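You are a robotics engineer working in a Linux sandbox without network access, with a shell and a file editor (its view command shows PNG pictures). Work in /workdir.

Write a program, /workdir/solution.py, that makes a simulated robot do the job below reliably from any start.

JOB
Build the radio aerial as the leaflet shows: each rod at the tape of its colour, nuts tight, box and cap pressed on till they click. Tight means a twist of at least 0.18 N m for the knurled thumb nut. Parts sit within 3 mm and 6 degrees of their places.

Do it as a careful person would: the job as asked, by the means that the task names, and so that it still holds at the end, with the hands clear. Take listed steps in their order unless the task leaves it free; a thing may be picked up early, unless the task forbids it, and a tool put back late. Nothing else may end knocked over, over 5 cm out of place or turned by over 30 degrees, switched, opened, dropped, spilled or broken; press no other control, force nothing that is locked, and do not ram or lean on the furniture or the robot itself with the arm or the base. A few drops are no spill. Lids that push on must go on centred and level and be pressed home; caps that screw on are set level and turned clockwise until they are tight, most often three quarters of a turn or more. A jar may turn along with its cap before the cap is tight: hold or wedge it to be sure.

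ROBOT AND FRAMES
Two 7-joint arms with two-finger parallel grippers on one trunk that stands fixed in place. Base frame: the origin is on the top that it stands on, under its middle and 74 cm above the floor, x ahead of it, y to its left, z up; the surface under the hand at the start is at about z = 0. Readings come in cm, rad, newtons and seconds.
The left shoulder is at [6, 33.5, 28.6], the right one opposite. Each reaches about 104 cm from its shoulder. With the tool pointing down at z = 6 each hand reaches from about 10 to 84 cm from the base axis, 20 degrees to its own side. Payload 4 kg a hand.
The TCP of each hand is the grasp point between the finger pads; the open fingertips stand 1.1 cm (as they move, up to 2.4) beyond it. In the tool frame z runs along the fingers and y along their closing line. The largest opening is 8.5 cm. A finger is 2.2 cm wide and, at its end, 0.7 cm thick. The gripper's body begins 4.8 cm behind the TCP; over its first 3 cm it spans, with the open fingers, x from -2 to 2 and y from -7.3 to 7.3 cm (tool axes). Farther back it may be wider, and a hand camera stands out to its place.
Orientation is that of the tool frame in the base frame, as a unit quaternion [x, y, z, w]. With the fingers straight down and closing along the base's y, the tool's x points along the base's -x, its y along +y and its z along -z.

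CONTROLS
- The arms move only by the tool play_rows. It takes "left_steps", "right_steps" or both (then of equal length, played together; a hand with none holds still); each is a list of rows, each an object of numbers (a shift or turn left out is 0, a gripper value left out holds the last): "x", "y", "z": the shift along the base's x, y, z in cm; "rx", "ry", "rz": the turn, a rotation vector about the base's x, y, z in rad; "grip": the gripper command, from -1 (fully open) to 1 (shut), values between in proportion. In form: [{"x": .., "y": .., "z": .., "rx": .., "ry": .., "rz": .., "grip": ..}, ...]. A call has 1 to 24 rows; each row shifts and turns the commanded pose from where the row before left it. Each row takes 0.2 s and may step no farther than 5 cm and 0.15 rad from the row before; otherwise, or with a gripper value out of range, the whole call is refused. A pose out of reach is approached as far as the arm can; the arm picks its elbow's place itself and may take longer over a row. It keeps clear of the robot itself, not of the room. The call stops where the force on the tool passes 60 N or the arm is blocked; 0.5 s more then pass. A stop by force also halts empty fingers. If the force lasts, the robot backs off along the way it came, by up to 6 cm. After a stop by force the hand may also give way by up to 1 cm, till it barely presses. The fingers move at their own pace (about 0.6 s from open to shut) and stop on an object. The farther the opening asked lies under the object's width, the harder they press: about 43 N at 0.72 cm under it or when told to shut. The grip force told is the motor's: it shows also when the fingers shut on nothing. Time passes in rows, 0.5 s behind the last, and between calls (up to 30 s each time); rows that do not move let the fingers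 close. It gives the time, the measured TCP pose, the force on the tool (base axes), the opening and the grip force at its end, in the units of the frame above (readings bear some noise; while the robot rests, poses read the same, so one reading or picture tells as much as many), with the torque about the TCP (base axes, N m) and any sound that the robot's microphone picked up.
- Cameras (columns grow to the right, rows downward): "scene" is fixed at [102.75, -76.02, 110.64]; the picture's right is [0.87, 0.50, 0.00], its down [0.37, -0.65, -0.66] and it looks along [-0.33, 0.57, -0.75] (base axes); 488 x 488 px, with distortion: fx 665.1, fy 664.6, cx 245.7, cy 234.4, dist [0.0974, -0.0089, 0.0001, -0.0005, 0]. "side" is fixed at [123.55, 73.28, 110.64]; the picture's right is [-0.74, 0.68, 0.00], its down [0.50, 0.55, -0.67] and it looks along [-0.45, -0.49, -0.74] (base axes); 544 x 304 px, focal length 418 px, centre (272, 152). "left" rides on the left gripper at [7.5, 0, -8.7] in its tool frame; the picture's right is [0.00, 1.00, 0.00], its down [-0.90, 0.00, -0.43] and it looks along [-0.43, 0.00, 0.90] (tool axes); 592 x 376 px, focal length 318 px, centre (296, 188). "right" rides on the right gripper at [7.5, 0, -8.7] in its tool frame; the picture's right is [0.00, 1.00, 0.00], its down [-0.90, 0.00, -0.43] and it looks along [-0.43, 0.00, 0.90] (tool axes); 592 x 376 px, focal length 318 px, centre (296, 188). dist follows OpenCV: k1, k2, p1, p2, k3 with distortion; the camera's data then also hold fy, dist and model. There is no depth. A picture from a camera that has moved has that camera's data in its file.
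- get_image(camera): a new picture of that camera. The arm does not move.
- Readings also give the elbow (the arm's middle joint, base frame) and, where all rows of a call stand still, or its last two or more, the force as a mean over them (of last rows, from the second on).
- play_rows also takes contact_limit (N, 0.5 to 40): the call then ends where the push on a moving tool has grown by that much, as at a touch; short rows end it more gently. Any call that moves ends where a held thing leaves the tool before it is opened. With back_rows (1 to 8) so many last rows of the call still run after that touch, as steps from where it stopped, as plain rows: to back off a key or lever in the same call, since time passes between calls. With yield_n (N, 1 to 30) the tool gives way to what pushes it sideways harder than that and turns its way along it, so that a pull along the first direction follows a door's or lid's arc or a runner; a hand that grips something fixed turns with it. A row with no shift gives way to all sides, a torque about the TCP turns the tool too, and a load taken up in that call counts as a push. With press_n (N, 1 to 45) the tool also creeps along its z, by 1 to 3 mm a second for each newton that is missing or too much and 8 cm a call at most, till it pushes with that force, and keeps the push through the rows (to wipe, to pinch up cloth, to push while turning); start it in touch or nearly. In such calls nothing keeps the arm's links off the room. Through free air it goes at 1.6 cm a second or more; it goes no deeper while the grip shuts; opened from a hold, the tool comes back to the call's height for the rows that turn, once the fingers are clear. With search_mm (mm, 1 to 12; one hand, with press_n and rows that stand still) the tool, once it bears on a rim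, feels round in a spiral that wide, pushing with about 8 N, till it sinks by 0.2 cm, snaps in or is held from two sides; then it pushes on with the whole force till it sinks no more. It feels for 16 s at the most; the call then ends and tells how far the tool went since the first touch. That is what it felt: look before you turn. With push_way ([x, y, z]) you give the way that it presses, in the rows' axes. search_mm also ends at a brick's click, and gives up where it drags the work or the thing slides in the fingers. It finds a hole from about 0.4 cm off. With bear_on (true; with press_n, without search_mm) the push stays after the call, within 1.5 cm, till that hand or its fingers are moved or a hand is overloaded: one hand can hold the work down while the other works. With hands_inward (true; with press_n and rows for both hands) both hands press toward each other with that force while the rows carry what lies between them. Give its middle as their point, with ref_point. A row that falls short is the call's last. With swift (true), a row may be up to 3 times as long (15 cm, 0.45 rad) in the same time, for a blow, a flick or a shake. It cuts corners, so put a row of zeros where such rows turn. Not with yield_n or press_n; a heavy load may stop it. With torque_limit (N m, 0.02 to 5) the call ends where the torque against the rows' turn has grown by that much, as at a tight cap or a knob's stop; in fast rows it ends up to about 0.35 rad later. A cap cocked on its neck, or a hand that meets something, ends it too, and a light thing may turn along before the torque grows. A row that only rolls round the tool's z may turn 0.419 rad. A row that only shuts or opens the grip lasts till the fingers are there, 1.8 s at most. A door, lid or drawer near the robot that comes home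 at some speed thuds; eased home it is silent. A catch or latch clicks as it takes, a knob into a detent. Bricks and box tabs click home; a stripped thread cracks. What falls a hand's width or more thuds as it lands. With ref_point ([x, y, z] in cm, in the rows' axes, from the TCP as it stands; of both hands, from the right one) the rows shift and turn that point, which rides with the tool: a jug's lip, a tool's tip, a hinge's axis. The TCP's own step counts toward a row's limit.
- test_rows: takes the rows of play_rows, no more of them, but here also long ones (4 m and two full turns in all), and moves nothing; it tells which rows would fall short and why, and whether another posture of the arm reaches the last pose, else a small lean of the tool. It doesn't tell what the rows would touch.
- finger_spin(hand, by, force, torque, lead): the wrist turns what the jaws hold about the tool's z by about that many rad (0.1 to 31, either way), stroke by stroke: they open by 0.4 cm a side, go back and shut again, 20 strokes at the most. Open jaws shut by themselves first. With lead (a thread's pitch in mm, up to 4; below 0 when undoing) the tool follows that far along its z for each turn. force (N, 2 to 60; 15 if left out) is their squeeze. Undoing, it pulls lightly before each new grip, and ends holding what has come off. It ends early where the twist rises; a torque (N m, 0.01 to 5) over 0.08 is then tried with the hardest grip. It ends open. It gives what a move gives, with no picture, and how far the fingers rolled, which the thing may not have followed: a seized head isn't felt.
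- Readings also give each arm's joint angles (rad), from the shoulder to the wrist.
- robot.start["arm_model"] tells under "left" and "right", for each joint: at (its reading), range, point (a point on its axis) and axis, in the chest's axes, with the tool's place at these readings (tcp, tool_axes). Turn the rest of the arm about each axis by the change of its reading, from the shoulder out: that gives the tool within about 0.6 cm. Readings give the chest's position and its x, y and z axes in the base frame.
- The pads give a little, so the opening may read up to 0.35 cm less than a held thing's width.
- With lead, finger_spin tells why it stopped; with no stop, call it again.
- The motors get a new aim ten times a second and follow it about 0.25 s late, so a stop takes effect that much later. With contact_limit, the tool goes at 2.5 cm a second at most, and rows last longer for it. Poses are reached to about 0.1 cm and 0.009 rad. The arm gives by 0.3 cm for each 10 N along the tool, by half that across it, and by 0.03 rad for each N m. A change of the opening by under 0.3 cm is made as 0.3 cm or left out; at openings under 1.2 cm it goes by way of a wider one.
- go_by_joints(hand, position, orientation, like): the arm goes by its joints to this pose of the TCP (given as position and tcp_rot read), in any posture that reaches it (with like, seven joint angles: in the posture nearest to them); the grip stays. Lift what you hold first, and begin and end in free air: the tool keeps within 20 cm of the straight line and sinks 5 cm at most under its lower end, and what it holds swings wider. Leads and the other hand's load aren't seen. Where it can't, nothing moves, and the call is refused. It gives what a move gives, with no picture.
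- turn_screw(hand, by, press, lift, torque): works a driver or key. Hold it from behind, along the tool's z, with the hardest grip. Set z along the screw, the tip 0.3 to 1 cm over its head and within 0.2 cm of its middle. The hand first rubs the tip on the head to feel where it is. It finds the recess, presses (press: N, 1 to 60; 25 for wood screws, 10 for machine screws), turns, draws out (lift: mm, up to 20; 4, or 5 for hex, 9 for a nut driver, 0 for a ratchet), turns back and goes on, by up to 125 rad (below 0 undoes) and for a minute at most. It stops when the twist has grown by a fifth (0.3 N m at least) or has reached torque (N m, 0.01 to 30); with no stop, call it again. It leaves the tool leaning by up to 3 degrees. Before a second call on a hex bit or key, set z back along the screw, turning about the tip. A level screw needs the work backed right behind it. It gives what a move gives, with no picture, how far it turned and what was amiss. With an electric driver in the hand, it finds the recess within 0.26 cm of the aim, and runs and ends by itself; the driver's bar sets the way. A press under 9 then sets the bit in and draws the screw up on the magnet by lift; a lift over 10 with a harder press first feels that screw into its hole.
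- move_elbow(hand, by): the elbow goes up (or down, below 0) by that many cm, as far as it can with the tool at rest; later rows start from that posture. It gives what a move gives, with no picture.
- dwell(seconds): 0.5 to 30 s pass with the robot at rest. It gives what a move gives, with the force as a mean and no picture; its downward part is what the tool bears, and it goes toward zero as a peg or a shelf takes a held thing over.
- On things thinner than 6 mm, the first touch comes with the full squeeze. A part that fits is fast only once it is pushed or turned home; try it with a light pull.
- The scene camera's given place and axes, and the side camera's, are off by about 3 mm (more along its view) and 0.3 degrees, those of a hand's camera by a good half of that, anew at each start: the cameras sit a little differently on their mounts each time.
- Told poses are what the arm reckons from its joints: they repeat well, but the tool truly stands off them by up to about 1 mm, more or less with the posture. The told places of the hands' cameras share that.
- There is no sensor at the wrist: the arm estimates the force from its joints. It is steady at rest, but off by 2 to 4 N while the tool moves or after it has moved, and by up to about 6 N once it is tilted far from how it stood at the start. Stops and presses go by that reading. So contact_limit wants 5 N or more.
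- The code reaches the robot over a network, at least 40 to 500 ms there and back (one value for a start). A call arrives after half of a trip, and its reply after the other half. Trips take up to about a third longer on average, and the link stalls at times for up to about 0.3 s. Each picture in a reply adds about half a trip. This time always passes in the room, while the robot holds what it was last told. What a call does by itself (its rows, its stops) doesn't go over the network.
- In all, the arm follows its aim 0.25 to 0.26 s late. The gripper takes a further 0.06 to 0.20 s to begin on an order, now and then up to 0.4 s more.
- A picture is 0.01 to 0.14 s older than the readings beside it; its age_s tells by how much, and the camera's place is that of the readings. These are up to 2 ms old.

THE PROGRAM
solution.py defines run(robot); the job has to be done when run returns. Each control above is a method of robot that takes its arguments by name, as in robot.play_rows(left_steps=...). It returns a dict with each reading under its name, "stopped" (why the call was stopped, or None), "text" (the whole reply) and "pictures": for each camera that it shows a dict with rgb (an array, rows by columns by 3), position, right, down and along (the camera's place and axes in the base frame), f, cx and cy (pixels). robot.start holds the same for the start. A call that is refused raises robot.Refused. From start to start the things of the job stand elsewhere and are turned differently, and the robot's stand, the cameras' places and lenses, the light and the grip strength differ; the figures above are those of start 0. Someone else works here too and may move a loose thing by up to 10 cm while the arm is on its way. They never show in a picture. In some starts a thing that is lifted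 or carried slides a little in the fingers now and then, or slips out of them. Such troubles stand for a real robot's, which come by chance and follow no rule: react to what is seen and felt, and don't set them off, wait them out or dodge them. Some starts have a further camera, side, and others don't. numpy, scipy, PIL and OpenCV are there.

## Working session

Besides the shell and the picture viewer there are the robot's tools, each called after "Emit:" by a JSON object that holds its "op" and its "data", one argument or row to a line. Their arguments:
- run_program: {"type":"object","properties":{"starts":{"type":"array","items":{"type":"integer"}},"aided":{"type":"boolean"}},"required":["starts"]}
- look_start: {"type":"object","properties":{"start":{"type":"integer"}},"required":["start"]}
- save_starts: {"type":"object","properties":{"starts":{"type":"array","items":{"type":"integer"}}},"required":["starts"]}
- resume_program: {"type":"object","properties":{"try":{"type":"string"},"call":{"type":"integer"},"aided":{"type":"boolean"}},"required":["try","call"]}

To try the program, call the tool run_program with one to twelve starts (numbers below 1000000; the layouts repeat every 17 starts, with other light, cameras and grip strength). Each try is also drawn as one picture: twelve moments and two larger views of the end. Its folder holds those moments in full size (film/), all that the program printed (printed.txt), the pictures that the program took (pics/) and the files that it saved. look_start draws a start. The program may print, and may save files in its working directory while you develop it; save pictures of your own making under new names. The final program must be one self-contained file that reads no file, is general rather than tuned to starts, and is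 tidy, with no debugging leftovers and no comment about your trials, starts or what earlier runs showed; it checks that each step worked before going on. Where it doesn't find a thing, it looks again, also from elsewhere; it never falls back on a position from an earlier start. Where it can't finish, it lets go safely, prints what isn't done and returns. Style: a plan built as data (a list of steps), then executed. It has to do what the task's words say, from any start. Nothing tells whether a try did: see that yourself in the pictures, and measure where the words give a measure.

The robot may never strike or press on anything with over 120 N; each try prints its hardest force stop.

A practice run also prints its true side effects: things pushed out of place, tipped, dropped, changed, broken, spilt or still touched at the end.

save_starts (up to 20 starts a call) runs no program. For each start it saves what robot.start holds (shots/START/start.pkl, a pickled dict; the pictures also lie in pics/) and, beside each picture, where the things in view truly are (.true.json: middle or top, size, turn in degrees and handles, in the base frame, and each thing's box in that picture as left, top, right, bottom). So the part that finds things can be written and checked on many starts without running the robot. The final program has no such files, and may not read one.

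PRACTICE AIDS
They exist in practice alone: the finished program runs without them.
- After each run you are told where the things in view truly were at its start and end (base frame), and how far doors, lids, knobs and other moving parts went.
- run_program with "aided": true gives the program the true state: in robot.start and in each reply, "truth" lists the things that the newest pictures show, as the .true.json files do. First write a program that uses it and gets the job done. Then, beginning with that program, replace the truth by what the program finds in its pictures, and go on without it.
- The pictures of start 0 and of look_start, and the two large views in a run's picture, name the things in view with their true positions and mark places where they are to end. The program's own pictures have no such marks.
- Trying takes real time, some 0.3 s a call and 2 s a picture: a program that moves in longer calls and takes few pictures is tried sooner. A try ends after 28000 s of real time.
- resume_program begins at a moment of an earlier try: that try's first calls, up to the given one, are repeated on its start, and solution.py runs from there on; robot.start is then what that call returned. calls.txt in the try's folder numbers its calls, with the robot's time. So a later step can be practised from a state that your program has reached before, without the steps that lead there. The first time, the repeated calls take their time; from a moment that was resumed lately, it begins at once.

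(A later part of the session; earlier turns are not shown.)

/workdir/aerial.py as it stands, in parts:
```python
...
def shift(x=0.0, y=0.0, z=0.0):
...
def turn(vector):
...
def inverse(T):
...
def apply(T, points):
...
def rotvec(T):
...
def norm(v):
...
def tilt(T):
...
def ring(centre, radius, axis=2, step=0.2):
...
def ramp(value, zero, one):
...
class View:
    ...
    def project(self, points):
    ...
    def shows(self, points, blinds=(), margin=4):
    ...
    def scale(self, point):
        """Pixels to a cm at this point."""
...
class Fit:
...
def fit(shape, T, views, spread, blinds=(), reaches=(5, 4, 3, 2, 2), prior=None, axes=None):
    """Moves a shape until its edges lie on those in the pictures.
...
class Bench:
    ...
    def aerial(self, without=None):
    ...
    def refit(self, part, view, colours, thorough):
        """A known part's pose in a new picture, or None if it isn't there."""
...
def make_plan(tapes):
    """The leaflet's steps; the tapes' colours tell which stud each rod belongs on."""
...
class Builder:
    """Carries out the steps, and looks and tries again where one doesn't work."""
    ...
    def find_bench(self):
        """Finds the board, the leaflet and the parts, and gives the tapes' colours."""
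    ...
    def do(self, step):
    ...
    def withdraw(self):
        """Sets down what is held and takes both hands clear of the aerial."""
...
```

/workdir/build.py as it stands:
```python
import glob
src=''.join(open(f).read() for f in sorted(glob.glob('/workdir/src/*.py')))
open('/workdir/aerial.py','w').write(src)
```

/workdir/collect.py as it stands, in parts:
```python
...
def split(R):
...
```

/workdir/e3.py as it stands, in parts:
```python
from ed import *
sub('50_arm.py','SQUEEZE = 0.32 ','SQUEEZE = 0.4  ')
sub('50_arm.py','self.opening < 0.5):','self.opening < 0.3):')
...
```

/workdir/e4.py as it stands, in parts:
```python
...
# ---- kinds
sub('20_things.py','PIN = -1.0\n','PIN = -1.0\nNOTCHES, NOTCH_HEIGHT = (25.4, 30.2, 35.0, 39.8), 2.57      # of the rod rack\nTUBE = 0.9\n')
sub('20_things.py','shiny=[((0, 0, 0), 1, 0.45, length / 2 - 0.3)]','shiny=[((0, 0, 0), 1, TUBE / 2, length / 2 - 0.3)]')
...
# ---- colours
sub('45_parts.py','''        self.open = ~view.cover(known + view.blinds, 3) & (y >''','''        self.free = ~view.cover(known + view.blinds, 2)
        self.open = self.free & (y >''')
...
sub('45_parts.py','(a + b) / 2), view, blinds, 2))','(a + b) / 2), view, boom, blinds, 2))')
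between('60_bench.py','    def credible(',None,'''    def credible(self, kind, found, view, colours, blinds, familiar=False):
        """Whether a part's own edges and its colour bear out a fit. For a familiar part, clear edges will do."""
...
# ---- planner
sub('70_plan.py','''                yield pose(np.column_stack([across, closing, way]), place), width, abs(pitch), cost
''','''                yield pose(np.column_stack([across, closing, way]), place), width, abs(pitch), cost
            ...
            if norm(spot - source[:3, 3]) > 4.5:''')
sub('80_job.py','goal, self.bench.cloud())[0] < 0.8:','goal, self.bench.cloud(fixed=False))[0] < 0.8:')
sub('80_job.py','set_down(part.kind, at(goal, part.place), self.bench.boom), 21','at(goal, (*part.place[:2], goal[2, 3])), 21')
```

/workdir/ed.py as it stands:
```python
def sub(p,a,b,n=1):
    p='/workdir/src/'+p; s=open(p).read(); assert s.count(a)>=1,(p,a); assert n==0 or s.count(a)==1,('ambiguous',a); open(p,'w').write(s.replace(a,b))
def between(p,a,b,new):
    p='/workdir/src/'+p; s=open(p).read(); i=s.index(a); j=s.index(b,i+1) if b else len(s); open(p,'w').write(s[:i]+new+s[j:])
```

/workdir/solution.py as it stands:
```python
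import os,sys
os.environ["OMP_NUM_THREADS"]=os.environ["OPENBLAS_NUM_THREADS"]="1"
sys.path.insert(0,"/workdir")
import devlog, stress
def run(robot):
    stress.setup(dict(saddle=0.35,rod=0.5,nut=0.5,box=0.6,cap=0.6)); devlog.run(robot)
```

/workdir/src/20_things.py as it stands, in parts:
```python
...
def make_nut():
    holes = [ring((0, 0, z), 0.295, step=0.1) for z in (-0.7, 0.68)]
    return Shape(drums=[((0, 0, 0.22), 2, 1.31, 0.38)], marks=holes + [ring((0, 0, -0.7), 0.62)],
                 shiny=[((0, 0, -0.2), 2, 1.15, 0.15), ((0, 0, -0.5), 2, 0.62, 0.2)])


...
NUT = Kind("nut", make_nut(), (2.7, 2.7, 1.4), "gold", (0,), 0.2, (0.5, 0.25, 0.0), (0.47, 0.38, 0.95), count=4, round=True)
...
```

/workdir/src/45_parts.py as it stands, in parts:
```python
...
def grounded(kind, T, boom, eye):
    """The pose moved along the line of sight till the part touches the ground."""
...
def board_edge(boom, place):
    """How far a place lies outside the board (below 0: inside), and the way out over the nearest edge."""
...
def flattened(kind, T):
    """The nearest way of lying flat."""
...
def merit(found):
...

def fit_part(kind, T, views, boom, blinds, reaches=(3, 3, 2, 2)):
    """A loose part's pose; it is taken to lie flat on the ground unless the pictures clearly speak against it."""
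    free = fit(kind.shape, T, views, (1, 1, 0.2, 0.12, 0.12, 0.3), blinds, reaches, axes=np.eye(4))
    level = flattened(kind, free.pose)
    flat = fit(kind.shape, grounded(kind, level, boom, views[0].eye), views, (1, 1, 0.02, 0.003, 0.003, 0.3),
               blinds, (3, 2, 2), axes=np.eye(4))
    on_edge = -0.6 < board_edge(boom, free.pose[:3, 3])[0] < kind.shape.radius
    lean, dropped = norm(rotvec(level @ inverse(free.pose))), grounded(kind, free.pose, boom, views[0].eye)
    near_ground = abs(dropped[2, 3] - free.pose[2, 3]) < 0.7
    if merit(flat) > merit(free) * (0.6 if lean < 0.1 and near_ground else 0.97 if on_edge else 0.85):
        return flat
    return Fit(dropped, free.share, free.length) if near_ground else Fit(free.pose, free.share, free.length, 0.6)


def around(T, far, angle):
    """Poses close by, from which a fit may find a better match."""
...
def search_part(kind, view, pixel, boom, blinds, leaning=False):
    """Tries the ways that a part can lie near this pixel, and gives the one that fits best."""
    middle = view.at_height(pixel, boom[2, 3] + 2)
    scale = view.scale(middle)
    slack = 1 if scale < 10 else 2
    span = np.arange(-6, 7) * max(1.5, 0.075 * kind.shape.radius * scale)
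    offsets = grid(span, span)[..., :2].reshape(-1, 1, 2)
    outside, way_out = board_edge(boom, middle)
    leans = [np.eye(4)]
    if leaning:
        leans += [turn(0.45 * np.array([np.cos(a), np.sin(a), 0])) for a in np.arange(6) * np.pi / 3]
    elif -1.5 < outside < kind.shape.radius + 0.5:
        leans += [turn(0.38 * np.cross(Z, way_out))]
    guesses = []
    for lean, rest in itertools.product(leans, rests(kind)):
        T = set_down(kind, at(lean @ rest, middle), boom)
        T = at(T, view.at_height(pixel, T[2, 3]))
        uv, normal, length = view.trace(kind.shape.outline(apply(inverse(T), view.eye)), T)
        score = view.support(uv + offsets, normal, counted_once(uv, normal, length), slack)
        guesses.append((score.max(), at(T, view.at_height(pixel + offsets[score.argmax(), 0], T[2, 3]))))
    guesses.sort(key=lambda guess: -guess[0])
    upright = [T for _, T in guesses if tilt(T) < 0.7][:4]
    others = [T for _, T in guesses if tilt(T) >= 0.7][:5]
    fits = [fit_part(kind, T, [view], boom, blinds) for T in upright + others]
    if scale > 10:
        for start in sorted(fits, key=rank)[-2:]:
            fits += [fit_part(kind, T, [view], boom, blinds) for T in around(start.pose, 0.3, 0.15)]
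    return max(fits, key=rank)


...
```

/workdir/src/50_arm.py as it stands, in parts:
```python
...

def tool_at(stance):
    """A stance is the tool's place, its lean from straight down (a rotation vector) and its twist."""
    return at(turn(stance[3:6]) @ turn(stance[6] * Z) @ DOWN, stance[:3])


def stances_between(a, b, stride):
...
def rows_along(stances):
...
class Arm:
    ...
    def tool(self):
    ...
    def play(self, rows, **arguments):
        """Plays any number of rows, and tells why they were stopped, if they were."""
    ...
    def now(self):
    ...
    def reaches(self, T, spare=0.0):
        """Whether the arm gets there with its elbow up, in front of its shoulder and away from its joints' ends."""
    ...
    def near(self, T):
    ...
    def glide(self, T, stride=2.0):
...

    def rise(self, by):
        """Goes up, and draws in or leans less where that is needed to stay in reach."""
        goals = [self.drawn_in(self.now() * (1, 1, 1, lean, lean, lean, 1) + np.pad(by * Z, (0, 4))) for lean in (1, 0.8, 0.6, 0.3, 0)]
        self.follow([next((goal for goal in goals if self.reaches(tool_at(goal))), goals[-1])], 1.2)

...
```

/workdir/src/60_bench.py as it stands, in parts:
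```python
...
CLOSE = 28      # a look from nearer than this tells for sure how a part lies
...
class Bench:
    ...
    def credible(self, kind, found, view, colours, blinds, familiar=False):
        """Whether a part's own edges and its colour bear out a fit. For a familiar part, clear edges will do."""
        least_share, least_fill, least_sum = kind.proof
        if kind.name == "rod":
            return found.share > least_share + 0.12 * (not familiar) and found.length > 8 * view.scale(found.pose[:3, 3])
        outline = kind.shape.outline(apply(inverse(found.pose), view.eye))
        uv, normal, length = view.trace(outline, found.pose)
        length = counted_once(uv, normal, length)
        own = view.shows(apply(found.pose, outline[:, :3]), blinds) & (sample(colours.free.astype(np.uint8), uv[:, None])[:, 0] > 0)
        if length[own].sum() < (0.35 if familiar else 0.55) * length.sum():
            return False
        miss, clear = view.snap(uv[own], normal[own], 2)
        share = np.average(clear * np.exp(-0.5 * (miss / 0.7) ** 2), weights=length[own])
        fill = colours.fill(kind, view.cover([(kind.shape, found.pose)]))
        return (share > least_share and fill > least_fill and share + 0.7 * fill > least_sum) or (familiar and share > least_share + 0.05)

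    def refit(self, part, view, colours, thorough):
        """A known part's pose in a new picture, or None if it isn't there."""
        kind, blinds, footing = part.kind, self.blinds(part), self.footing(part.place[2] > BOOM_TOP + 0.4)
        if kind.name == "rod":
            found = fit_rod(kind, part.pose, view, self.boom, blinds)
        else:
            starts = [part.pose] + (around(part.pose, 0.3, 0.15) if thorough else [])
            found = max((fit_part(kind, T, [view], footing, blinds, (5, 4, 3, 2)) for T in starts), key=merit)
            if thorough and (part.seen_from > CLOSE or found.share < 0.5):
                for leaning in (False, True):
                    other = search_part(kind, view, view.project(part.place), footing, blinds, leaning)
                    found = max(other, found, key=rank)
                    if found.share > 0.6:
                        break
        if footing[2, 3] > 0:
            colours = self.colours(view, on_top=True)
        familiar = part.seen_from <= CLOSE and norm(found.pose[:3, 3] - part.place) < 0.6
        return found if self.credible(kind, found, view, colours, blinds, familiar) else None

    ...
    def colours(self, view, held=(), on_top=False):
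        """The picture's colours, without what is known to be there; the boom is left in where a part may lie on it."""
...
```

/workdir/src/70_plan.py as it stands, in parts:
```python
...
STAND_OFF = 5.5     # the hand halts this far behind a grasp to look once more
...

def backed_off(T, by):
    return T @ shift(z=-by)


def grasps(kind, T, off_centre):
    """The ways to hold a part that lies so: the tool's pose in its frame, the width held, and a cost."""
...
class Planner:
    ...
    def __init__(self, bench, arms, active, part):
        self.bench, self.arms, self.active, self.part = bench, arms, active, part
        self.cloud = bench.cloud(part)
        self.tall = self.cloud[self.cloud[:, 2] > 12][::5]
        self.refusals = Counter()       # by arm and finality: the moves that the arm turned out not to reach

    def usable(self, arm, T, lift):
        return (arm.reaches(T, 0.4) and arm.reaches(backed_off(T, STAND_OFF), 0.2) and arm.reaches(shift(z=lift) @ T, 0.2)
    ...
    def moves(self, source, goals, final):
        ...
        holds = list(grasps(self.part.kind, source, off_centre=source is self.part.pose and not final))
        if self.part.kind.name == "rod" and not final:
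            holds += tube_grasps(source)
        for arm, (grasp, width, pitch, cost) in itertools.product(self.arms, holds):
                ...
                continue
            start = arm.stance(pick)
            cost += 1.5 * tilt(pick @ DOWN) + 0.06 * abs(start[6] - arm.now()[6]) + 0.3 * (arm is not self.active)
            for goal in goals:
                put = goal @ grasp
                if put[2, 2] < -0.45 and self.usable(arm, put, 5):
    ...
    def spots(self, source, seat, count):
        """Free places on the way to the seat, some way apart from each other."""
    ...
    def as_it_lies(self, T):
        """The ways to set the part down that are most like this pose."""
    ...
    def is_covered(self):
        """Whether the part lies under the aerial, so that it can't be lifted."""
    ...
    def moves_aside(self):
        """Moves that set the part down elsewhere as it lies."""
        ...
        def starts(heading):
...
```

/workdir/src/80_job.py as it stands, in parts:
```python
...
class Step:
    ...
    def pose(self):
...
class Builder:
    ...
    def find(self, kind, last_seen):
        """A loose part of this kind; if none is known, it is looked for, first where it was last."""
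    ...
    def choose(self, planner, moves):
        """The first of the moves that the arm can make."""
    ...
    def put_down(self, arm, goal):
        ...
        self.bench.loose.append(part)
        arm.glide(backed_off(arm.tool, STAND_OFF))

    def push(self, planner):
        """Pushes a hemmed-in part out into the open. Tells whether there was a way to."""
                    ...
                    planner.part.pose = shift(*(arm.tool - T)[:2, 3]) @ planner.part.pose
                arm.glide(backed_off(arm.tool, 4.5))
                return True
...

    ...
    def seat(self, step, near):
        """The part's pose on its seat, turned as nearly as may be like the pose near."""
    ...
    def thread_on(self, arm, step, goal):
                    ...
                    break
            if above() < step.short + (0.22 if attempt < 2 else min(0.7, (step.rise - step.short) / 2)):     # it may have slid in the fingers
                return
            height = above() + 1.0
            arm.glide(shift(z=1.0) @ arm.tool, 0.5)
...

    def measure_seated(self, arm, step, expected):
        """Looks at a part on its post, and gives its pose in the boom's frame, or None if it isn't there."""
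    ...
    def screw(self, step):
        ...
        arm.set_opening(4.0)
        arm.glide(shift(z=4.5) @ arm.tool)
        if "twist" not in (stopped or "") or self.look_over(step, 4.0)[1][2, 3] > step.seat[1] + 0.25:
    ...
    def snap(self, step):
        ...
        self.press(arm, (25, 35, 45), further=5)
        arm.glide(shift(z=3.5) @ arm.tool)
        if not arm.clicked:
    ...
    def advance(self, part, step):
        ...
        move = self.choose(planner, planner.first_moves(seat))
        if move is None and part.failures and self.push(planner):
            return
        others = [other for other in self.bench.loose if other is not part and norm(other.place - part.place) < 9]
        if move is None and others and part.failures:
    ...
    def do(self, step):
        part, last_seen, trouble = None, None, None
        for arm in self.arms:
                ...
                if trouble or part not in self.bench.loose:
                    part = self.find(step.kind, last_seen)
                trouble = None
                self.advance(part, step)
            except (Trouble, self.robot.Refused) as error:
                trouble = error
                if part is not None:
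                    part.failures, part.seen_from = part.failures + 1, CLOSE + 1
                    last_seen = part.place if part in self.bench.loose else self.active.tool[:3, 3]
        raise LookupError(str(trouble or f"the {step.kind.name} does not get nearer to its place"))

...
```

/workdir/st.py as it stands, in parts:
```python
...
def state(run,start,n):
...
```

View /workdir/view/a.png

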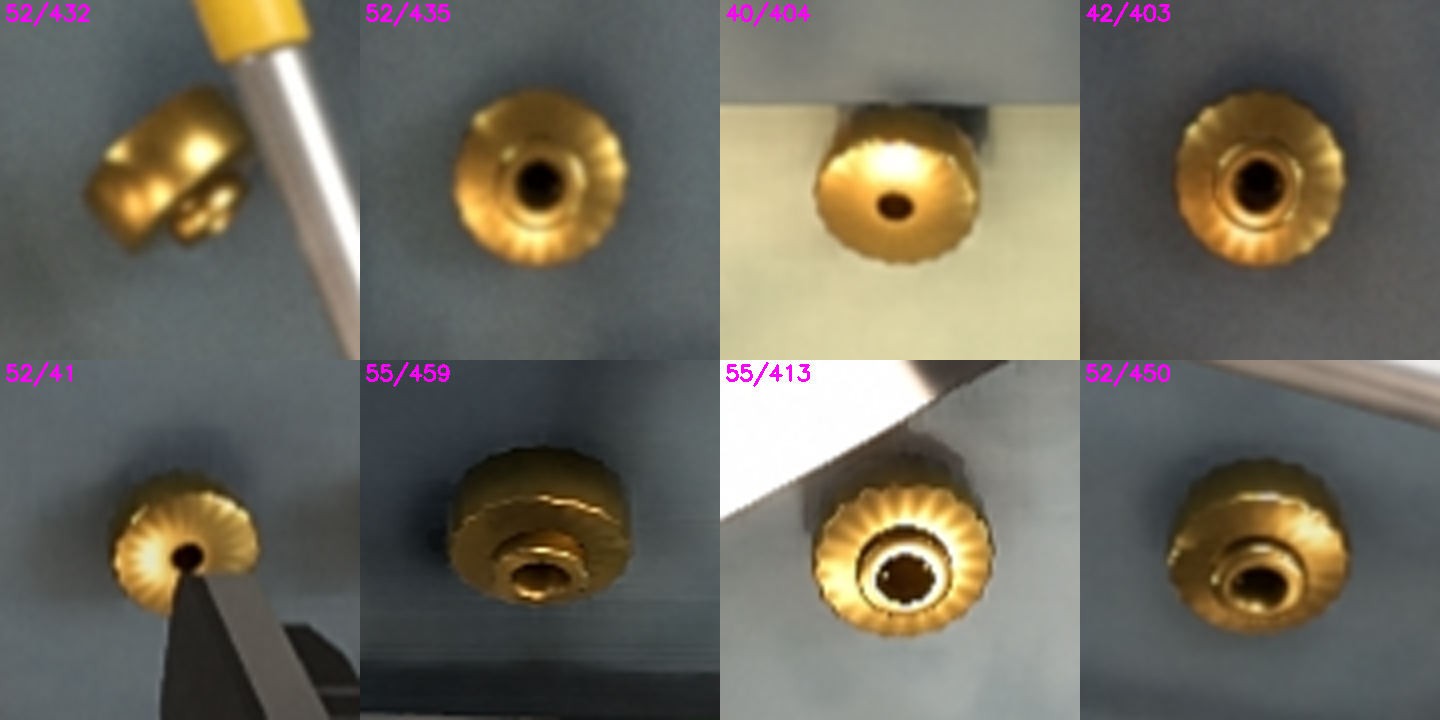

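```bash
cd /workdir && cat > e.py <<'EOF'
from ed import *
# nut: which face shows
sub('20_things.py',"holes = [ring((0, 0, z), 0.295, step=0.1) for z in (-0.7, 0.68)]","holes = [ring((0, 0, -0.7), 0.35, step=0.1), ring((0, 0, 0.68), 0.295, step=0.1)]")
sub('45_parts.py','''def fit_part(kind, T, views, boom, blinds, reaches=(3, 3, 2, 2)):
    """A loose part's pose; it is taken to lie flat on the ground unless the pictures clearly speak against it."""
    free = fit(kind.shape, T, views, (1, 1, 0.2, 0.12, 0.12, 0.3), blinds, reaches, axes=np.eye(4))
    level = flattened(kind, free.pose)
    flat = fit(kind.shape, grounded(kind, level, boom, views[0].eye), views, (1, 1, 0.02, 0.003, 0.003, 0.3),
               blinds, (3, 2, 2), axes=np.eye(4))
    on_edge = -0.6 < board_edge(boom, free.pose[:3, 3])[0] < kind.shape.radius
    lean, dropped = norm(rotvec(level @ inverse(free.pose))), grounded(kind, free.pose, boom, views[0].eye)
    near_ground = abs(dropped[2, 3] - free.pose[2, 3]) < 0.7
    if merit(flat) > merit(free) * (0.6 if lean < 0.1 and near_ground else 0.97 if on_edge else 0.85):
        return flat
    return Fit(dropped, free.share, free.length) if near_ground else Fit(free.pose, free.share, free.length, 0.6)
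''','''def face_odds(T, view, blinds):
    """How well the face that a nut shows suits its pose: the top is smooth, the underside has a ring round its boss."""
    facing = apply(inverse(T), view.eye)[2] / norm(view.eye - T[:3, 3])
    radii, angles = np.meshgrid(np.arange(0.5, 0.96, 0.05), np.arange(24) * np.pi / 12)
    spokes = apply(T, np.stack([radii * np.cos(angles), radii * np.sin(angles), np.full_like(radii, 0.68 * np.sign(facing))], -1))
    spokes = spokes[view.shows(spokes.reshape(-1, 3), blinds).reshape(radii.shape).all(1)]
    if view.scale(T[:3, 3]) < 10 or abs(facing) < 0.5 or len(spokes) < 8:
        return 1.0
    light = np.log(view.colours(view.project(spokes)).mean(-1) + 12)
    ringed = ramp(np.median(np.ptp(light - np.linspace(light[:, 0], light[:, -1], light.shape[1]).T, axis=1)), 0.13, 0.23)
    return 1 - 0.45 * (ringed if facing > 0 else 1 - ringed)


def fit_part(kind, T, view, boom, blinds, reaches=(3, 3, 2, 2)):
    """A loose part's pose; it is taken to lie flat on the ground unless the picture clearly speaks against it."""
    found = fit(kind.shape, T, [view], (1, 1, 0.2, 0.12, 0.12, 0.3), blinds, reaches, axes=np.eye(4))
    level = flattened(kind, found.pose)
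    flat = fit(kind.shape, grounded(kind, level, boom, view.eye), [view], (1, 1, 0.02, 0.003, 0.003, 0.3),
               blinds, (3, 2, 2), axes=np.eye(4))
    on_edge = -0.6 < board_edge(boom, found.pose[:3, 3])[0] < kind.shape.radius
    lean, dropped = norm(rotvec(level @ inverse(found.pose))), grounded(kind, found.pose, boom, view.eye)
    near_ground = abs(dropped[2, 3] - found.pose[2, 3]) < 0.7
    if merit(flat) > merit(found) * (0.6 if lean < 0.1 and near_ground else 0.97 if on_edge else 0.85):
        found = flat
    elif near_ground:
        found.pose = dropped
    else:
        found.odds = 0.6
    if kind is NUT:
        found.odds *= face_odds(found.pose, view, blinds)
    return found
''')
sub('45_parts.py',"fit_part(kind, T, [view], boom, blinds)","fit_part(kind, T, view, boom, blinds)",0)
sub('60_bench.py','''            starts = [part.pose] + (around(part.pose, 0.3, 0.15) if thorough else [])
            found = max((fit_part(kind, T, [view], footing, blinds, (5, 4, 3, 2)) for T in starts), key=merit)
''','''            starts = [part.pose] + (around(part.pose, 0.3, 0.15) if thorough else [])
            if kind is NUT:
                starts += [T @ turn(np.pi * X) for T in starts[:5]]
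            found = max((fit_part(kind, T, view, footing, blinds, (5, 4, 3, 2)) for T in starts), key=merit)
''')
sub('60_bench.py','''        share = np.average(clear * np.exp(-0.5 * (miss / 0.7) ** 2), weights=length[own])
''','''        share = np.average(clear * np.exp(-0.5 * (miss / 0.7) ** 2), weights=length[own])
        if familiar and length[own].sum() > 0.9 * length.sum():
            share = max(share, found.share)
''')
# backing off may fall a little short
sub('50_arm.py','''    def rise(self, by):''','''    def back_off(self, by):
        """Draws the empty hand back along its fingers, as far as the arm reaches."""
        self.play(rows_along([self.now()] + stances_between(self.now(), self.near(backed_off(self.tool, by)), 2.0)) + [{}])

    def rise(self, by):''')
sub('70_plan.py','''def backed_off(T, by):
    return T @ shift(z=-by)


''','')
sub('50_arm.py','''def tool_at(stance):''','''def backed_off(T, by):
    return T @ shift(z=-by)


def tool_at(stance):''')
sub('80_job.py',"arm.glide(backed_off(arm.tool, STAND_OFF))","arm.back_off(STAND_OFF)")
sub('80_job.py',"arm.glide(backed_off(arm.tool, 4.5))","arm.back_off(4.5)",0)
sub('80_job.py',"arm.glide(shift(z=4.5) @ arm.tool)","arm.back_off(4.5)")
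sub('80_job.py',"arm.glide(shift(z=3.5) @ arm.tool)","arm.back_off(3.5)")
# a part that stops high is let go only if a picture shows it on its post
sub('80_job.py','''            if above() < step.short + (0.22 if attempt < 2 else min(0.7, (step.rise - step.short) / 2)):     # it may have slid in the fingers
                return
''','''            if above() < step.short + 0.22 or (above() < step.short + 0.7 and attempt and self.is_threaded(arm, step, goal)):
                return
''')
sub('80_job.py','''    def measure_seated(self''','''    def is_threaded(self, arm, step, goal):
        """Whether a part that the hand can't lower any more is well down its post, as it is if it has slid in the fingers."""
        local = self.measure_seated(arm, step, goal)
        return local is not None and local[2, 3] < step.seat[1] + min(step.short + 0.45, step.rise - 0.35)

    def measure_seated(self''')
# variety after failures, and moving the part itself aside
sub('70_plan.py','''        self.refusals = Counter()       # by arm and finality: the moves that the arm turned out not to reach
''','''        self.refusals = Counter()       # by arm and finality: the moves that the arm turned out not to reach
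        self.whim = np.random.default_rng(part.failures)    # after failures, other grasps get their turn
''')
sub('70_plan.py','''0.3 * (arm is not self.active)
            for goal''','''0.3 * (arm is not self.active)
            cost += 0.4 * np.clip(self.part.failures - 1, 0, 4) * self.whim.random()
            for goal''')
sub('80_job.py','''        if move is None and part.failures and self.push(planner):
            return
''','''        if move is None and part.failures:
            move = self.choose(planner, planner.moves_aside())
        if move is None and part.failures and self.push(planner):
            return
''')
sub('80_job.py','''                    part = self.find(step.kind, last_seen)
''','''                    part = self.find(step.kind, last_seen)
                    if last_seen is not None and norm(part.place - last_seen) < 2:
                        part.failures = max(part.failures, failures)
''')
sub('80_job.py',"part, last_seen, trouble = None, None, None","part, last_seen, failures, trouble = None, None, 0, None")
sub('80_job.py','''                    part.failures, part.seen_from = part.failures + 1, CLOSE + 1
                    last_seen = part.place if part in self.bench.loose else self.active.tool[:3, 3]
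''','''                    part.failures = failures = part.failures + 1
                    part.seen_from, last_seen = CLOSE + 1, part.place
''')
EOF
grep -n "fit_part" *.py src/*.py | grep -v "^aerial\|^e.py"; sed -n 1,80p mock.py
```

```text
e4.py:68:            found = max((fit_part(kind, T, [view], self.boom, blinds, (5, 4, 3, 2)) for T in starts), key=merit)
u1.py:5:found=max((fit_part(kind,T,[v],B.footing(False),blinds,(5,4,3,2)) for T in [p.pose]+around(p.pose,0.3,0.15)),key=merit)
u3.py:28:            f=fit_part(NUT,shift(*xyz)@turn(flip*X),[v],b.bench.boom,b.bench.aerial(),(5,4,3,2))
src/45_parts.py:132:def fit_part(kind, T, views, boom, blinds, reaches=(3, 3, 2, 2)):
src/45_parts.py:175:    fits = [fit_part(kind, T, [view], boom, blinds) for T in upright + others]
src/45_parts.py:178:            fits += [fit_part(kind, T, [view], boom, blinds) for T in around(start.pose, 0.3, 0.15)]
src/60_bench.py:105:            found = max((fit_part(kind, T, [view], footing, blinds, (5, 4, 3, 2)) for T in starts), key=merit)
"""Kinematic dry run of the planner on the layouts' true places."""
import sys,time,pickle,collections
import aerial as A
from aerial import *
import truth as truthmod
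from vt import leafT
np.set_printoptions(precision=1,suppress=True,linewidth=170)
class Refused(Exception): pass
class Mock:
    Refused=Refused
    def __init__(s,n):
        s.start=pickle.load(open(f'/workdir/shots/{n}/start.pkl','rb')); s.r={k:v for k,v in s.start.items() if k!='pictures'}; s.t=0; s.width=0; s.calls=0; s.was=False
        s.T={h:pose(Rotation.from_quat(s.r[h+'_tcp_rot']).as_matrix(),s.r[h+'_position']) for h in('left','right')}
    def reply(s,**k):
        s.calls+=1; s.t+=0.8
        for h,T in s.T.items(): s.r[h+'_position']=list(T[:3,3]); s.r[h+'_tcp_rot']=list(Rotation.from_matrix(T[:3,:3]).as_quat())
        return {**s.r,'stopped':None,'text':'','heard':'snap',**k}
    def play_rows(s,left_steps=None,right_steps=None,**k):
        h='left' if left_steps else 'right'
        for r in left_steps or right_steps:
            w=np.array([r.get(k,0) for k in('rx','ry','rz')]); d=np.array([r.get(k,0) for k in 'xyz'])
            assert norm(w)<0.15 and norm(d)<5,(w,d)
            s.T[h]=at(turn(w)@s.T[h],s.T[h][:3,3]+d); s.t+=0.2
            q=list(s.r[h+'_joint angles']); q[6]+=w@s.T[h][:3,2]*(1 if h=="left" else -1); s.r[h+'_joint angles']=q
            if 'grip' in r:
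                o=(1-r['grip'])*4.25; hold=s.width and o<s.width
                s.r[h+'_gripper_width']=s.width if hold else o; s.r[h+'_gripper_force']=25 if hold else 0
                if not hold and s.was: s.width=0
                s.was=bool(hold)
        return s.reply()
    def go_by_joints(s,hand,position,orientation,like):
        s.T[hand]=pose(Rotation.from_quat(orientation).as_matrix(),position); s.r[hand+'_joint angles']=list(like); return s.reply()
    def test_rows(s,**k): return {'text':'ok'}
    def finger_spin(s,**k): return s.reply(stopped='twist')
def layout(n):
    th=truthmod.things(n)
    try:
        import ds
        for l in ds.load(n)['log']:
            for t in l['truth']:
                if not any(o['name']==t['name'] and norm(np.subtract(o['centre'],t['centre']))<1 for o in th): th.append(t)
    except FileNotFoundError: pass
    return th
def bench_of(n,alt=0):
    th=layout(n)
    b=[t for t in th if 'boom' in t['name']][0]
    B=shift(*b['centre'][:2])@turn(Z*np.radians(b['yaw']))
    try: L=leafT(n)
    except Exception: L=B@shift(0,17,0)
    bench=Bench(B,L)
    for t in th:
        kind=SADDLE if 'saddle' in t['name'] else NUT if 'nut' in t['name'] else BOX if 'box' in t['name'] else CAP if 'cap' in t['name'] else None
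        if kind is None: continue
        T=turn(Z*np.radians(t['yaw'])); h=t['foot_top_z'][1]-t['foot_top_z'][0]
        if t['tilt']>50:
            ax=X if abs(h-kind.size[1])<abs(h-kind.size[0]) else Y
            T=T@turn(ax*np.radians(t['tilt'])*(1 if alt==0 else -1))
        elif t['tilt']>3:
            T=turn(np.cross(Z,board_edge(B,np.array(t['centre']))[1])*np.radians(t['tilt']))@T
        bench.loose.append(Part(kind,set_down(kind,at(T,t['centre']),B),20))
    for c,u in(('yellow',25.4),('blue',30.2),('red',35),('green',39.8)): bench.loose.append(Part(RODS[c],B@shift(u,0,2.6)@turn(0.26*Y),20))
    return bench
def take(self,picture=None):
    T=self.tool; self.view=self.view.moved(T@MOUNT,[]); self.view.tool=T; return self.view
Arm.look=take
A.Colours=lambda *a:None
Bench.update=lambda *a,**k:None
Bench.refit=lambda self,part,*a:Fit(part.pose,1,100)
Bench.track_boom=lambda *a:True
Builder.check_grasp=lambda *a:[]
Builder.measure_seated=lambda self,arm,step,expected: inverse(self.bench.boom)@self.seat(step,expected)
pick0=Builder.pick; out=[]
def pick(self,part,move):
    move.arm.set_opening(move.opening); self.robot.width=move.width
    out.append(f"{move.arm.name[0]}{'' if move.final else '*'}"+(f"({np.degrees(tilt(part.pose@move.grasp@DOWN)):.0f}/{np.degrees(tilt(move.goal@move.grasp@DOWN)):.0f})" if max(tilt(part.pose@move.grasp@DOWN),tilt(move.goal@move.grasp@DOWN))>0.1 else ''))
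    pick0(self,part,move)
Builder.pick=pick
rec0=Builder.recover
def rec(self):
    e=sys._getframe(1).f_locals.get('trouble')
```

```bash
cd /workdir && python3 - <<'EOF'
s=open('e.py').read()
i=s.index("sub('80_job.py','''                    part = self.find(step.kind, last_seen)")
s=s[:i]+'''sub('80_job.py',"""                    part = self.find(step.kind, last_seen)
""","""                    before, part = part, self.find(step.kind, last_seen)
                    if before is not None and norm(part.place - before.place) < 2:
                        part.failures = max(part.failures, before.failures)
""")
sub('70_plan.py',"""        source = self.part.pose
        for spot, rest in itertools.product(self.spots(source, source, 8), self.as_it_lies(source)[:1]):
""","""        source = self.part.pose
        for spot, rest in itertools.product([] if self.is_covered() else self.spots(source, source, 8), self.as_it_lies(source)[:1]):
""")
'''
open('e.py','w').write(s)
EOF
python3 e.py && python3 build.py && cat > u4.py <<'EOF'
from rp import *
import re
bad=0;N=0
for d in sorted(glob.glob('runs/027_*')+glob.glob('runs/019_*')):
    run,s=int(d[5:8]),int(d.split('start')[1])
    for l in open(d+'/log.txt'):
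        m=re.match(r' *(\d+) .*refit nut \[(.*?)\] yaw .* tilt (\d+) .*true yaw .* tilt (\d+)',l)
        if not m: continue
        n=int(m[1]); tt=int(m[4]); ft=int(m[3])
        b,arm,v=state(run,s,n)
        xyz=np.array(m[2].split(),float)
        c=[p for p in b.bench.loose if p.kind is NUT and norm(p.place-xyz)<2]
        if not c: continue
        p=min(c,key=lambda p:norm(p.place-xyz))
        f=b.bench.refit(p,v,b.bench.colours(v),True); N+=1
        t=np.degrees(tilt(f.pose)) if f else -1
        if abs(t-tt)>8 or f is None: print(run,s,n,'true',tt,'old',ft,'prior',round(np.degrees(tilt(p.pose))),'new',round(t),f and (round(f.share,2),round(f.odds,2)),flush=True)
print(N)
EOF
time python3 u4.py
```

```text
27 52 85 true 0 old 9 prior 0 new 9 (np.float64(0.9), np.float32(1.0))
27 52 432 true 90 old 66 prior 90 new 66 (np.float64(0.63), 1.0)
175
real	2m24.213s
user	2m22.433s
sys	0m1.872s
```

```bash
cd /workdir && grep -n "face_odds\|def back_off\|is_threaded\|whim" aerial.py | cut -c1-160 && sed -n 80,120p mock.py && (time python3 mock.py 0 0 1 2 3 5 7 2>&1 | tail -20)
```

```text
743:def face_odds(T, view, blinds):
772:        found.odds *= face_odds(found.pose, view, blinds)
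1057:    def back_off(self, by):
1297:        self.whim = np.random.default_rng(part.failures)    # after failures, other grasps get their turn
1326:            cost += 0.4 * np.clip(self.part.failures - 1, 0, 4) * self.whim.random()
1832:            if above() < step.short + 0.22 or (above() < step.short + 0.7 and attempt and self.is_threaded(arm, step, goal)):
1838:    def is_threaded(self, arm, step, goal):
    e=sys._getframe(1).f_locals.get('trouble')
    if e: out.append(f'[{e}]')
    rec0(self)
Builder.recover=rec
if __name__=='__main__':
  for n in map(int,sys.argv[2:]):
    t0=time.time(); robot=Mock(n); b=Builder(robot); b.bench=bench_of(n,int(sys.argv[1])); out.clear()
    cnt=collections.Counter(p.kind.name for p in b.bench.loose)
    b.use(None); b.active=b.arms[0]
    for region in SURVEY:
        try: b.view_of(region,42,0)
        except Trouble as e: out.append(f'survey{region}:{e}')
    for step in make_plan(('red','yellow','green','blue')):
        out.append('|'+step.kind.name[0].upper())
        try: b.do(step)
        except LookupError as e: out.append(f'FAIL {e}')
    b.withdraw()
    line=' '.join(out)
    print(n,f'cpu {time.time()-t0:.0f} robot {robot.t:.0f} calls {robot.calls}',dict(cnt) if sum(cnt.values())!=14 else '',line[:900],flush=True)
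0 cpu 12 robot 542 calls 278  |S r(17/0) |S r |S r(15/15) |S l |R l(15/0) |R l(15/0) |R l(15/0) |R l(15/0) |N r |N r |N r |N l |B r |C r
1 cpu 13 robot 661 calls 326  |S r |S l(17/0) |S r |S l |R l* l(19/15) |R l(21/15) |R l*(33/32) l(19/15) |R l(21/15) |N r |N l |N l |N l(15/15) |B l*(45/45) l |C l(15/15)
2 cpu 13 robot 590 calls 302  |S l |S l |S l |S l*(13/30) l |R l(15/0) |R l(15/0) |R l(15/0) |R l(15/0) |N r |N r |N l |N l(15/15) |B l*(45/45) l |C r(15/15)
3 cpu 12 robot 520 calls 276  |S r |S r |S r |S r |R l(15/0) |R l(15/0) |R l(15/0) |R l(15/0) |N r |N r |N r |N r |B r |C r
5 cpu 12 robot 567 calls 291  |S r |S r |S r |S r |R l(15/0) |R l(15/0) |R l(15/0) |R l(15/0) |N r |N r |N l |N r |B r*(45/45) r |C r
7 cpu 13 robot 635 calls 321  |S l |S l(15/15) |S r |S r(15/15) |R l* l(19/15) |R l(21/15) |R l*(33/32) l(19/15) |R l(21/15) |N r |N r |N r |N l |B r*(30/60) r |C r
real	1m15.696s
user	1m15.290s
sys	0m0.182s
```

```bash
cd /workdir && ./L 27 52 380 700 | grep -v "track\|grasp moved" | cut -c1-170 | sed -n 1,130p
```

```text
 380  680.4 TROUBLE the nut slipped out of the fingers @ check_hold < follow < travel
 380  680.4  > recover
 381  681.9  > view_of
 385  685.8   + new nut [ 41.16 -10.01   1.58] yaw 0 tilt 180  (err [ 0.16 -0.01 -0.02] true yaw -110.0 tilt 180)
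 385  685.8   + new nut [ 51.71 -19.94   1.58] yaw -0 tilt 180  (err [ 0.11 -0.04 -0.02] true yaw -76.0 tilt 180)
 388  689.6   refit nut [41.32 -9.93  1.63] yaw -0 tilt 3  (err [0.32 0.07 0.03] true yaw -110.0 tilt 180) share 0.74
 388  689.6   ~ moved nut [41.32 -9.93  1.63] yaw -0 tilt 3  (err [0.32 0.07 0.03] true yaw -110.0 tilt 180)
 389  689.6 pick right final nut [41.32 -9.93  1.63] yaw -0 tilt 3  (err [0.32 0.07 0.03] true yaw -110.0 tilt 180) lean 3/0 open 3.7 width 2.7
 392  696.2   refit nut [41.36 -9.97  1.63] yaw 2 tilt 3  (err [0.36 0.03 0.03] true yaw -110.0 tilt 180) share 0.71
 396  704.0  > thread_on
 415  736.4  > screw
 415  736.4 ==== STEP thumb nut on the blue rod cpu 94
 419  740.2   refit nut [ 51.89 -19.85   1.63] yaw -0 tilt 3  (err [0.29 0.05 0.03] true yaw -76.0 tilt 180) share 0.73
 419  740.2   ~ moved nut [ 51.89 -19.85   1.63] yaw -0 tilt 3  (err [0.29 0.05 0.03] true yaw -76.0 tilt 180)
 419  740.2   + new nut [ 58.96 -17.36   2.21] yaw 70 tilt 80  (err [ 0.26 -0.06 -0.09] true yaw -110.0 tilt 90)
 421  745.8 pick left final nut [ 51.89 -19.85   1.63] yaw -0 tilt 3  (err [0.29 0.05 0.03] true yaw -76.0 tilt 180) lean 3/0 open 4.3 width 2.7
 424  752.8   refit nut None 
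 424  752.8   refit nut None 
 424  752.8   - gone nut [ 51.89 -19.85   1.63] yaw -0 tilt 3  (err [0.29 0.05 0.03] true yaw -76.0 tilt 180)
 424  752.8 TROUBLE the nut is not where it was @ pick < g < advance
 424  752.8  > recover
 429  763.5   refit nut [ 58.58 -17.38   2.21] yaw 75 tilt 90  (err [-0.12 -0.08 -0.09] true yaw -110.0 tilt 90) share 0.57
 429  763.5   ~ moved nut [ 58.58 -17.38   2.21] yaw 75 tilt 90  (err [-0.12 -0.08 -0.09] true yaw -110.0 tilt 90)
 429  763.5   + new nut [ 51.46 -19.95   1.58] yaw -2 tilt 180  (err [-0.14 -0.05 -0.02] true yaw -76.0 tilt 180)
 429  763.5 TROUBLE no hand can take the nut @ advance < do < do2
 429  763.5  > recover
 432  781.8   refit nut [ 58.74 -17.36   2.16] yaw 63 tilt 66  (err [ 0.04 -0.06 -0.14] true yaw -110.0 tilt 90) share 0.63
 432  781.8   refit nut [ 51.51 -19.95   1.64] yaw 3 tilt 174  (err [-0.09 -0.05  0.04] true yaw -76.0 tilt 180) share 0.73
 432  781.8   ~ moved nut [ 58.74 -17.36   2.16] yaw 63 tilt 66  (err [ 0.04 -0.06 -0.14] true yaw -110.0 tilt 90)
 432  781.8 TROUBLE no hand can take the nut @ advance < do < do2
 432  781.8  > recover
 435  794.5   refit nut [ 51.49 -19.96   1.65] yaw 3 tilt 173  (err [-0.11 -0.06  0.05] true yaw -76.0 tilt 180) share 0.72
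 435  794.5  > push
 446  831.4   refit nut [ 52.42 -21.36   1.6 ] yaw 2 tilt 0  (err [ 0.22 -0.06 -0.  ] true yaw -71.0 tilt 180) share 0.64
 446  831.4   ~ moved nut [ 58.85 -17.31   2.21] yaw 68 tilt 90  (err [ 0.15 -0.01 -0.09] true yaw -110.0 tilt 90)
 446  831.4   ~ moved nut [ 52.42 -21.36   1.6 ] yaw 2 tilt 0  (err [ 0.22 -0.06 -0.  ] true yaw -71.0 tilt 180)
 447  831.4 pick right final nut [ 52.42 -21.36   1.6 ] yaw 2 tilt 0  (err [ 0.22 -0.06 -0.  ] true yaw -71.0 tilt 180) lean 15/15 open 4.3 width 2.7
 450  839.0   refit nut [ 52.16 -21.58   1.59] yaw 3 tilt 0  (err [-0.04 -0.28 -0.01] true yaw -71.0 tilt 180) share 0.63
 454  846.9  > thread_on
 454  846.9 DROP nut 15 of 25
 455  851.7 TROUBLE the nut slipped out of the fingers @ check_hold < follow < travel
 455  851.7  > recover
 460  857.8   refit nut [ 58.85 -17.32   2.21] yaw 72 tilt 90  (err [ 0.15 -0.02 -0.09] true yaw -110.0 tilt 90) share 0.64
 460  857.8   + new nut [67.17 -3.94  1.58] yaw 2 tilt 180  (err [ 0.17  0.06 -0.02] true yaw -65.0 tilt 180)
 460  857.8  > push
 470  891.5   refit nut [ 59.24 -16.18   2.21] yaw 74 tilt 90  (err [ 0.14  0.02 -0.09] true yaw -107.0 tilt 90) share 0.63
 470  891.5  > push
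 482  938.7   refit nut [ 62.18 -15.41   1.58] yaw -2 tilt 180  (err [ 0.08  0.09 -0.02] true yaw -105.0 tilt 180) share 0.70
 482  938.7   ~ moved nut [ 62.18 -15.41   1.58] yaw -2 tilt 180  (err [ 0.08  0.09 -0.02] true yaw -105.0 tilt 180)
 482  938.7  > push
 492  974.5   refit nut [ 62.86 -17.13   1.63] yaw -6 tilt 174  (err [ 0.16 -0.03  0.03] true yaw -113.0 tilt 180) share 0.82
 492  974.5  > push
 492  974.5 TROUBLE no hand can take the nut @ advance < do < do2
 492  974.5  > recover
 495  987.1   refit nut [67.12 -3.95  1.63] yaw -1 tilt 174  (err [0.12 0.05 0.03] true yaw -65.0 tilt 180) share 0.80
 495  987.1 TROUBLE no hand can take the nut @ advance < do < do2
 495  987.1  > recover
 498  999.4   refit nut [67.11 -3.93  1.65] yaw -2 tilt 173  (err [0.11 0.07 0.05] true yaw -65.0 tilt 180) share 0.79
 498  999.4  > push
 508 1036.6   refit nut [68.37 -5.17  1.66] yaw 2 tilt 173  (err [0.17 0.03 0.06] true yaw -60.0 tilt 180) share 0.75
 508 1036.6  > push
 519 1075.7   refit nut [73.02 -9.9   1.63] yaw 9 tilt 174  (err [ 0.12 -0.    0.03] true yaw -60.0 tilt 180) share 0.78
 519 1075.7  > push
 519 1075.7 TROUBLE no hand can take the nut @ advance < do < do2
 519 1075.7  > recover
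 523 1091.7   refit nut [ 62.88 -17.11   1.7 ] yaw 2 tilt 171  (err [ 0.18 -0.01  0.1 ] true yaw -113.0 tilt 180) share 0.82
 523 1091.7  > push
 523 1091.7 TROUBLE no hand can take the nut @ advance < do < do2
 523 1091.7  > recover
 526 1108.7   refit nut [ 63.02 -17.04   1.62] yaw 2 tilt 2  (err [0.32 0.06 0.02] true yaw -113.0 tilt 180) share 0.74
 526 1108.7   ~ moved nut [ 63.02 -17.04   1.62] yaw 2 tilt 2  (err [0.32 0.06 0.02] true yaw -113.0 tilt 180)
 527 1108.7 pick right final nut [ 63.02 -17.04   1.62] yaw 2 tilt 2  (err [0.32 0.06 0.02] true yaw -113.0 tilt 180) lean 17/15 open 4.3 width 2.7
 530 1113.7   refit nut None 
 530 1113.7   refit nut None 
 530 1113.7   - gone nut [ 63.02 -17.04   1.62] yaw 2 tilt 2  (err [0.32 0.06 0.02] true yaw -113.0 tilt 180)
 530 1113.7   + new nut [ 62.86 -17.13   1.65] yaw 2 tilt 173  (err [ 0.16 -0.03  0.05] true yaw -113.0 tilt 180)
 530 1113.7 TROUBLE the nut is not where it was @ pick < g < advance
 530 1113.7  > recover
 535 1120.7   refit nut [ 62.88 -17.13   1.73] yaw 8 tilt 169  (err [ 0.18 -0.03  0.13] true yaw -113.0 tilt 180) share 0.82
 535 1120.7 TROUBLE no hand can take the nut @ advance < do < do2
 535 1120.7 GAVE UP thumb nut on the blue rod no hand can take the nut
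 535 1120.7 ==== STEP feed box cpu 266
 538 1138.1   refit box [ 24.36 -36.1    2.67] yaw -147 tilt 90  (err [ 0.16  0.   -0.03] true yaw -147.0 tilt 90) share 0.75
 540 1145.7 pick left to [ 33.4  -30.21   3.39] box [ 24.36 -36.1    2.67] yaw -147 tilt 90  (err [ 0.16  0.   -0.03] true yaw -147.0 tilt 90) lean 45/45 open 5.6 width 4
 544 1154.8   refit box [ 24.09 -36.19   2.67] yaw -147 tilt 90  (err [-0.11 -0.09 -0.03] true yaw -147.0 tilt 90) share 0.74
 548 1163.6  > put_down
 548 1163.6 DROP box 19 of 45
 549 1169.5 TROUBLE the box slipped out of the fingers @ check_hold < follow < travel
 549 1169.5  > recover
 549 1169.5  > view_of
 553 1176.3   + new box [ 43.54 -23.66   2.88] yaw 106 tilt 90  (err [-0.06 -0.16 -0.02] true yaw 135.0 tilt 90)
 556 1180.7   refit box [ 43.58 -23.59   2.87] yaw -17 tilt 90  (err [-0.02 -0.09 -0.03] true yaw 135.0 tilt 90) share 0.71
 556 1180.7 TROUBLE no hand can take the box @ advance < do < do2
 556 1180.7  > recover
 560 1196.5   refit box [ 43.54 -23.57   2.88] yaw 150 tilt 90  (err [-0.06 -0.07 -0.02] true yaw 135.0 tilt 90) share 0.65
 560 1196.5  > push
 560 1196.5 TROUBLE no hand can take the box @ advance < do < do2
 560 1196.5  > recover
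 563 1222.0   refit box [ 43.58 -23.59   2.87] yaw -51 tilt 90  (err [-0.02 -0.09 -0.03] true yaw 135.0 tilt 90) share 0.61
 563 1222.0  > push
 563 1222.0 TROUBLE no hand can take the box @ advance < do < do2
 563 1222.0  > recover
 567 1249.8   refit box None 
 567 1249.8   - gone box [ 43.58 -23.59   2.87] yaw -51 tilt 90  (err [-0.02 -0.09 -0.03] true yaw 135.0 tilt 90)
 567 1249.8 TROUBLE the box is not where it was @ inspect < advance < do
 567 1249.8  > recover
 567 1249.8  > view_of
 570 1259.9  > view_of
 573 1265.0  > view_of
 576 1268.2  > view_of
 579 1273.2   + new box [ 43.5  -23.57   2.88] yaw 80 tilt 90  (err [-0.1  -0.07 -0.02] true yaw 135.0 tilt 90)
 582 1277.3   refit box [ 43.55 -23.33   3.18] yaw 81 tilt 95  (err [-0.05  0.17  0.28] true yaw 135.0 tilt 90) share 0.70
 582 1277.3 TROUBLE no hand can take the box @ advance < do < do2
 582 1277.3  > recover
 585 1286.3   refit box [ 43.55 -23.33   3.17] yaw 79 tilt 95  (err [-0.05  0.17  0.27] true yaw 135.0 tilt 90) share 0.70
 585 1286.3  > push
 585 1286.3 TROUBLE no hand can take the box @ advance < do < do2
 585 1286.3  > recover
 588 1311.4   refit box [ 43.59 -23.58   2.87] yaw -46 tilt 90  (err [-0.01 -0.08 -0.03] true yaw 135.0 tilt 90) share 0.61
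 588 1311.4  > push
 588 1311.4 TROUBLE no hand can take the box @ advance < do < do2
 588 1311.4  > recover
 592 1339.2   refit box None 
 592 1339.2   - gone box [ 43.59 -23.58   2.87] yaw -46 tilt 90  (err [-0.01 -0.08 -0.03] true yaw 135.0 tilt 90)
 592 1339.2 TROUBLE the box is not where it was @ inspect < advance < do
 592 1339.2  > recover
 592 1339.2  > view_of
 595 1349.1   + new box [ 43.47 -23.53   2.88] yaw -62 tilt 90  (err [-0.13 -0.03 -0.02] true yaw 135.0 tilt 90)
 598 1353.0   refit box [ 43.53 -23.34   3.16] yaw 87 tilt 95  (err [-0.07  0.16  0.26] true yaw 135.0 tilt 90) share 0.66
 598 1353.0 TROUBLE no hand can take the box @ advance < do < do2
```

```bash
cd /workdir && cat > e.py <<'EOF'
from ed import *
between('80_job.py','def run(robot):',None,'''def run(robot):
    builder, plan, done = Builder(robot), [], 0
    try:
        plan = make_plan(builder.find_bench())
        for step in plan:
            builder.do(step)
            done += 1
        print("The aerial is built.")
    except Exception as error:      # whatever went wrong, the hands must let go safely
        print(f"Not done ({error}): {', '.join(step.name for step in plan[done:]) or 'the whole job'}.")
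    if builder.bench is not None:
        builder.withdraw()
''')
EOF
python3 e.py && python3 build.py && python3 -m pyflakes aerial.py 2>/dev/null; python3 - <<'EOF'
import ast,re
s=open('/workdir/aerial.py').read()
t=ast.parse(s)
names=[n.name for n in ast.walk(t) if isinstance(n,(ast.FunctionDef,ast.ClassDef))]+[x.id for n in t.body if isinstance(n,ast.Assign) for tg in n.targets for x in ast.walk(tg) if isinstance(x,ast.Name)]
print([n for n in names if len(re.findall(r'\b'+n+r'\b',s))<2])
EOF
cp aerial.py solution.py; cp aerial.py versions/v28.py
```

```text
['run', 'STUD_TOP']
```

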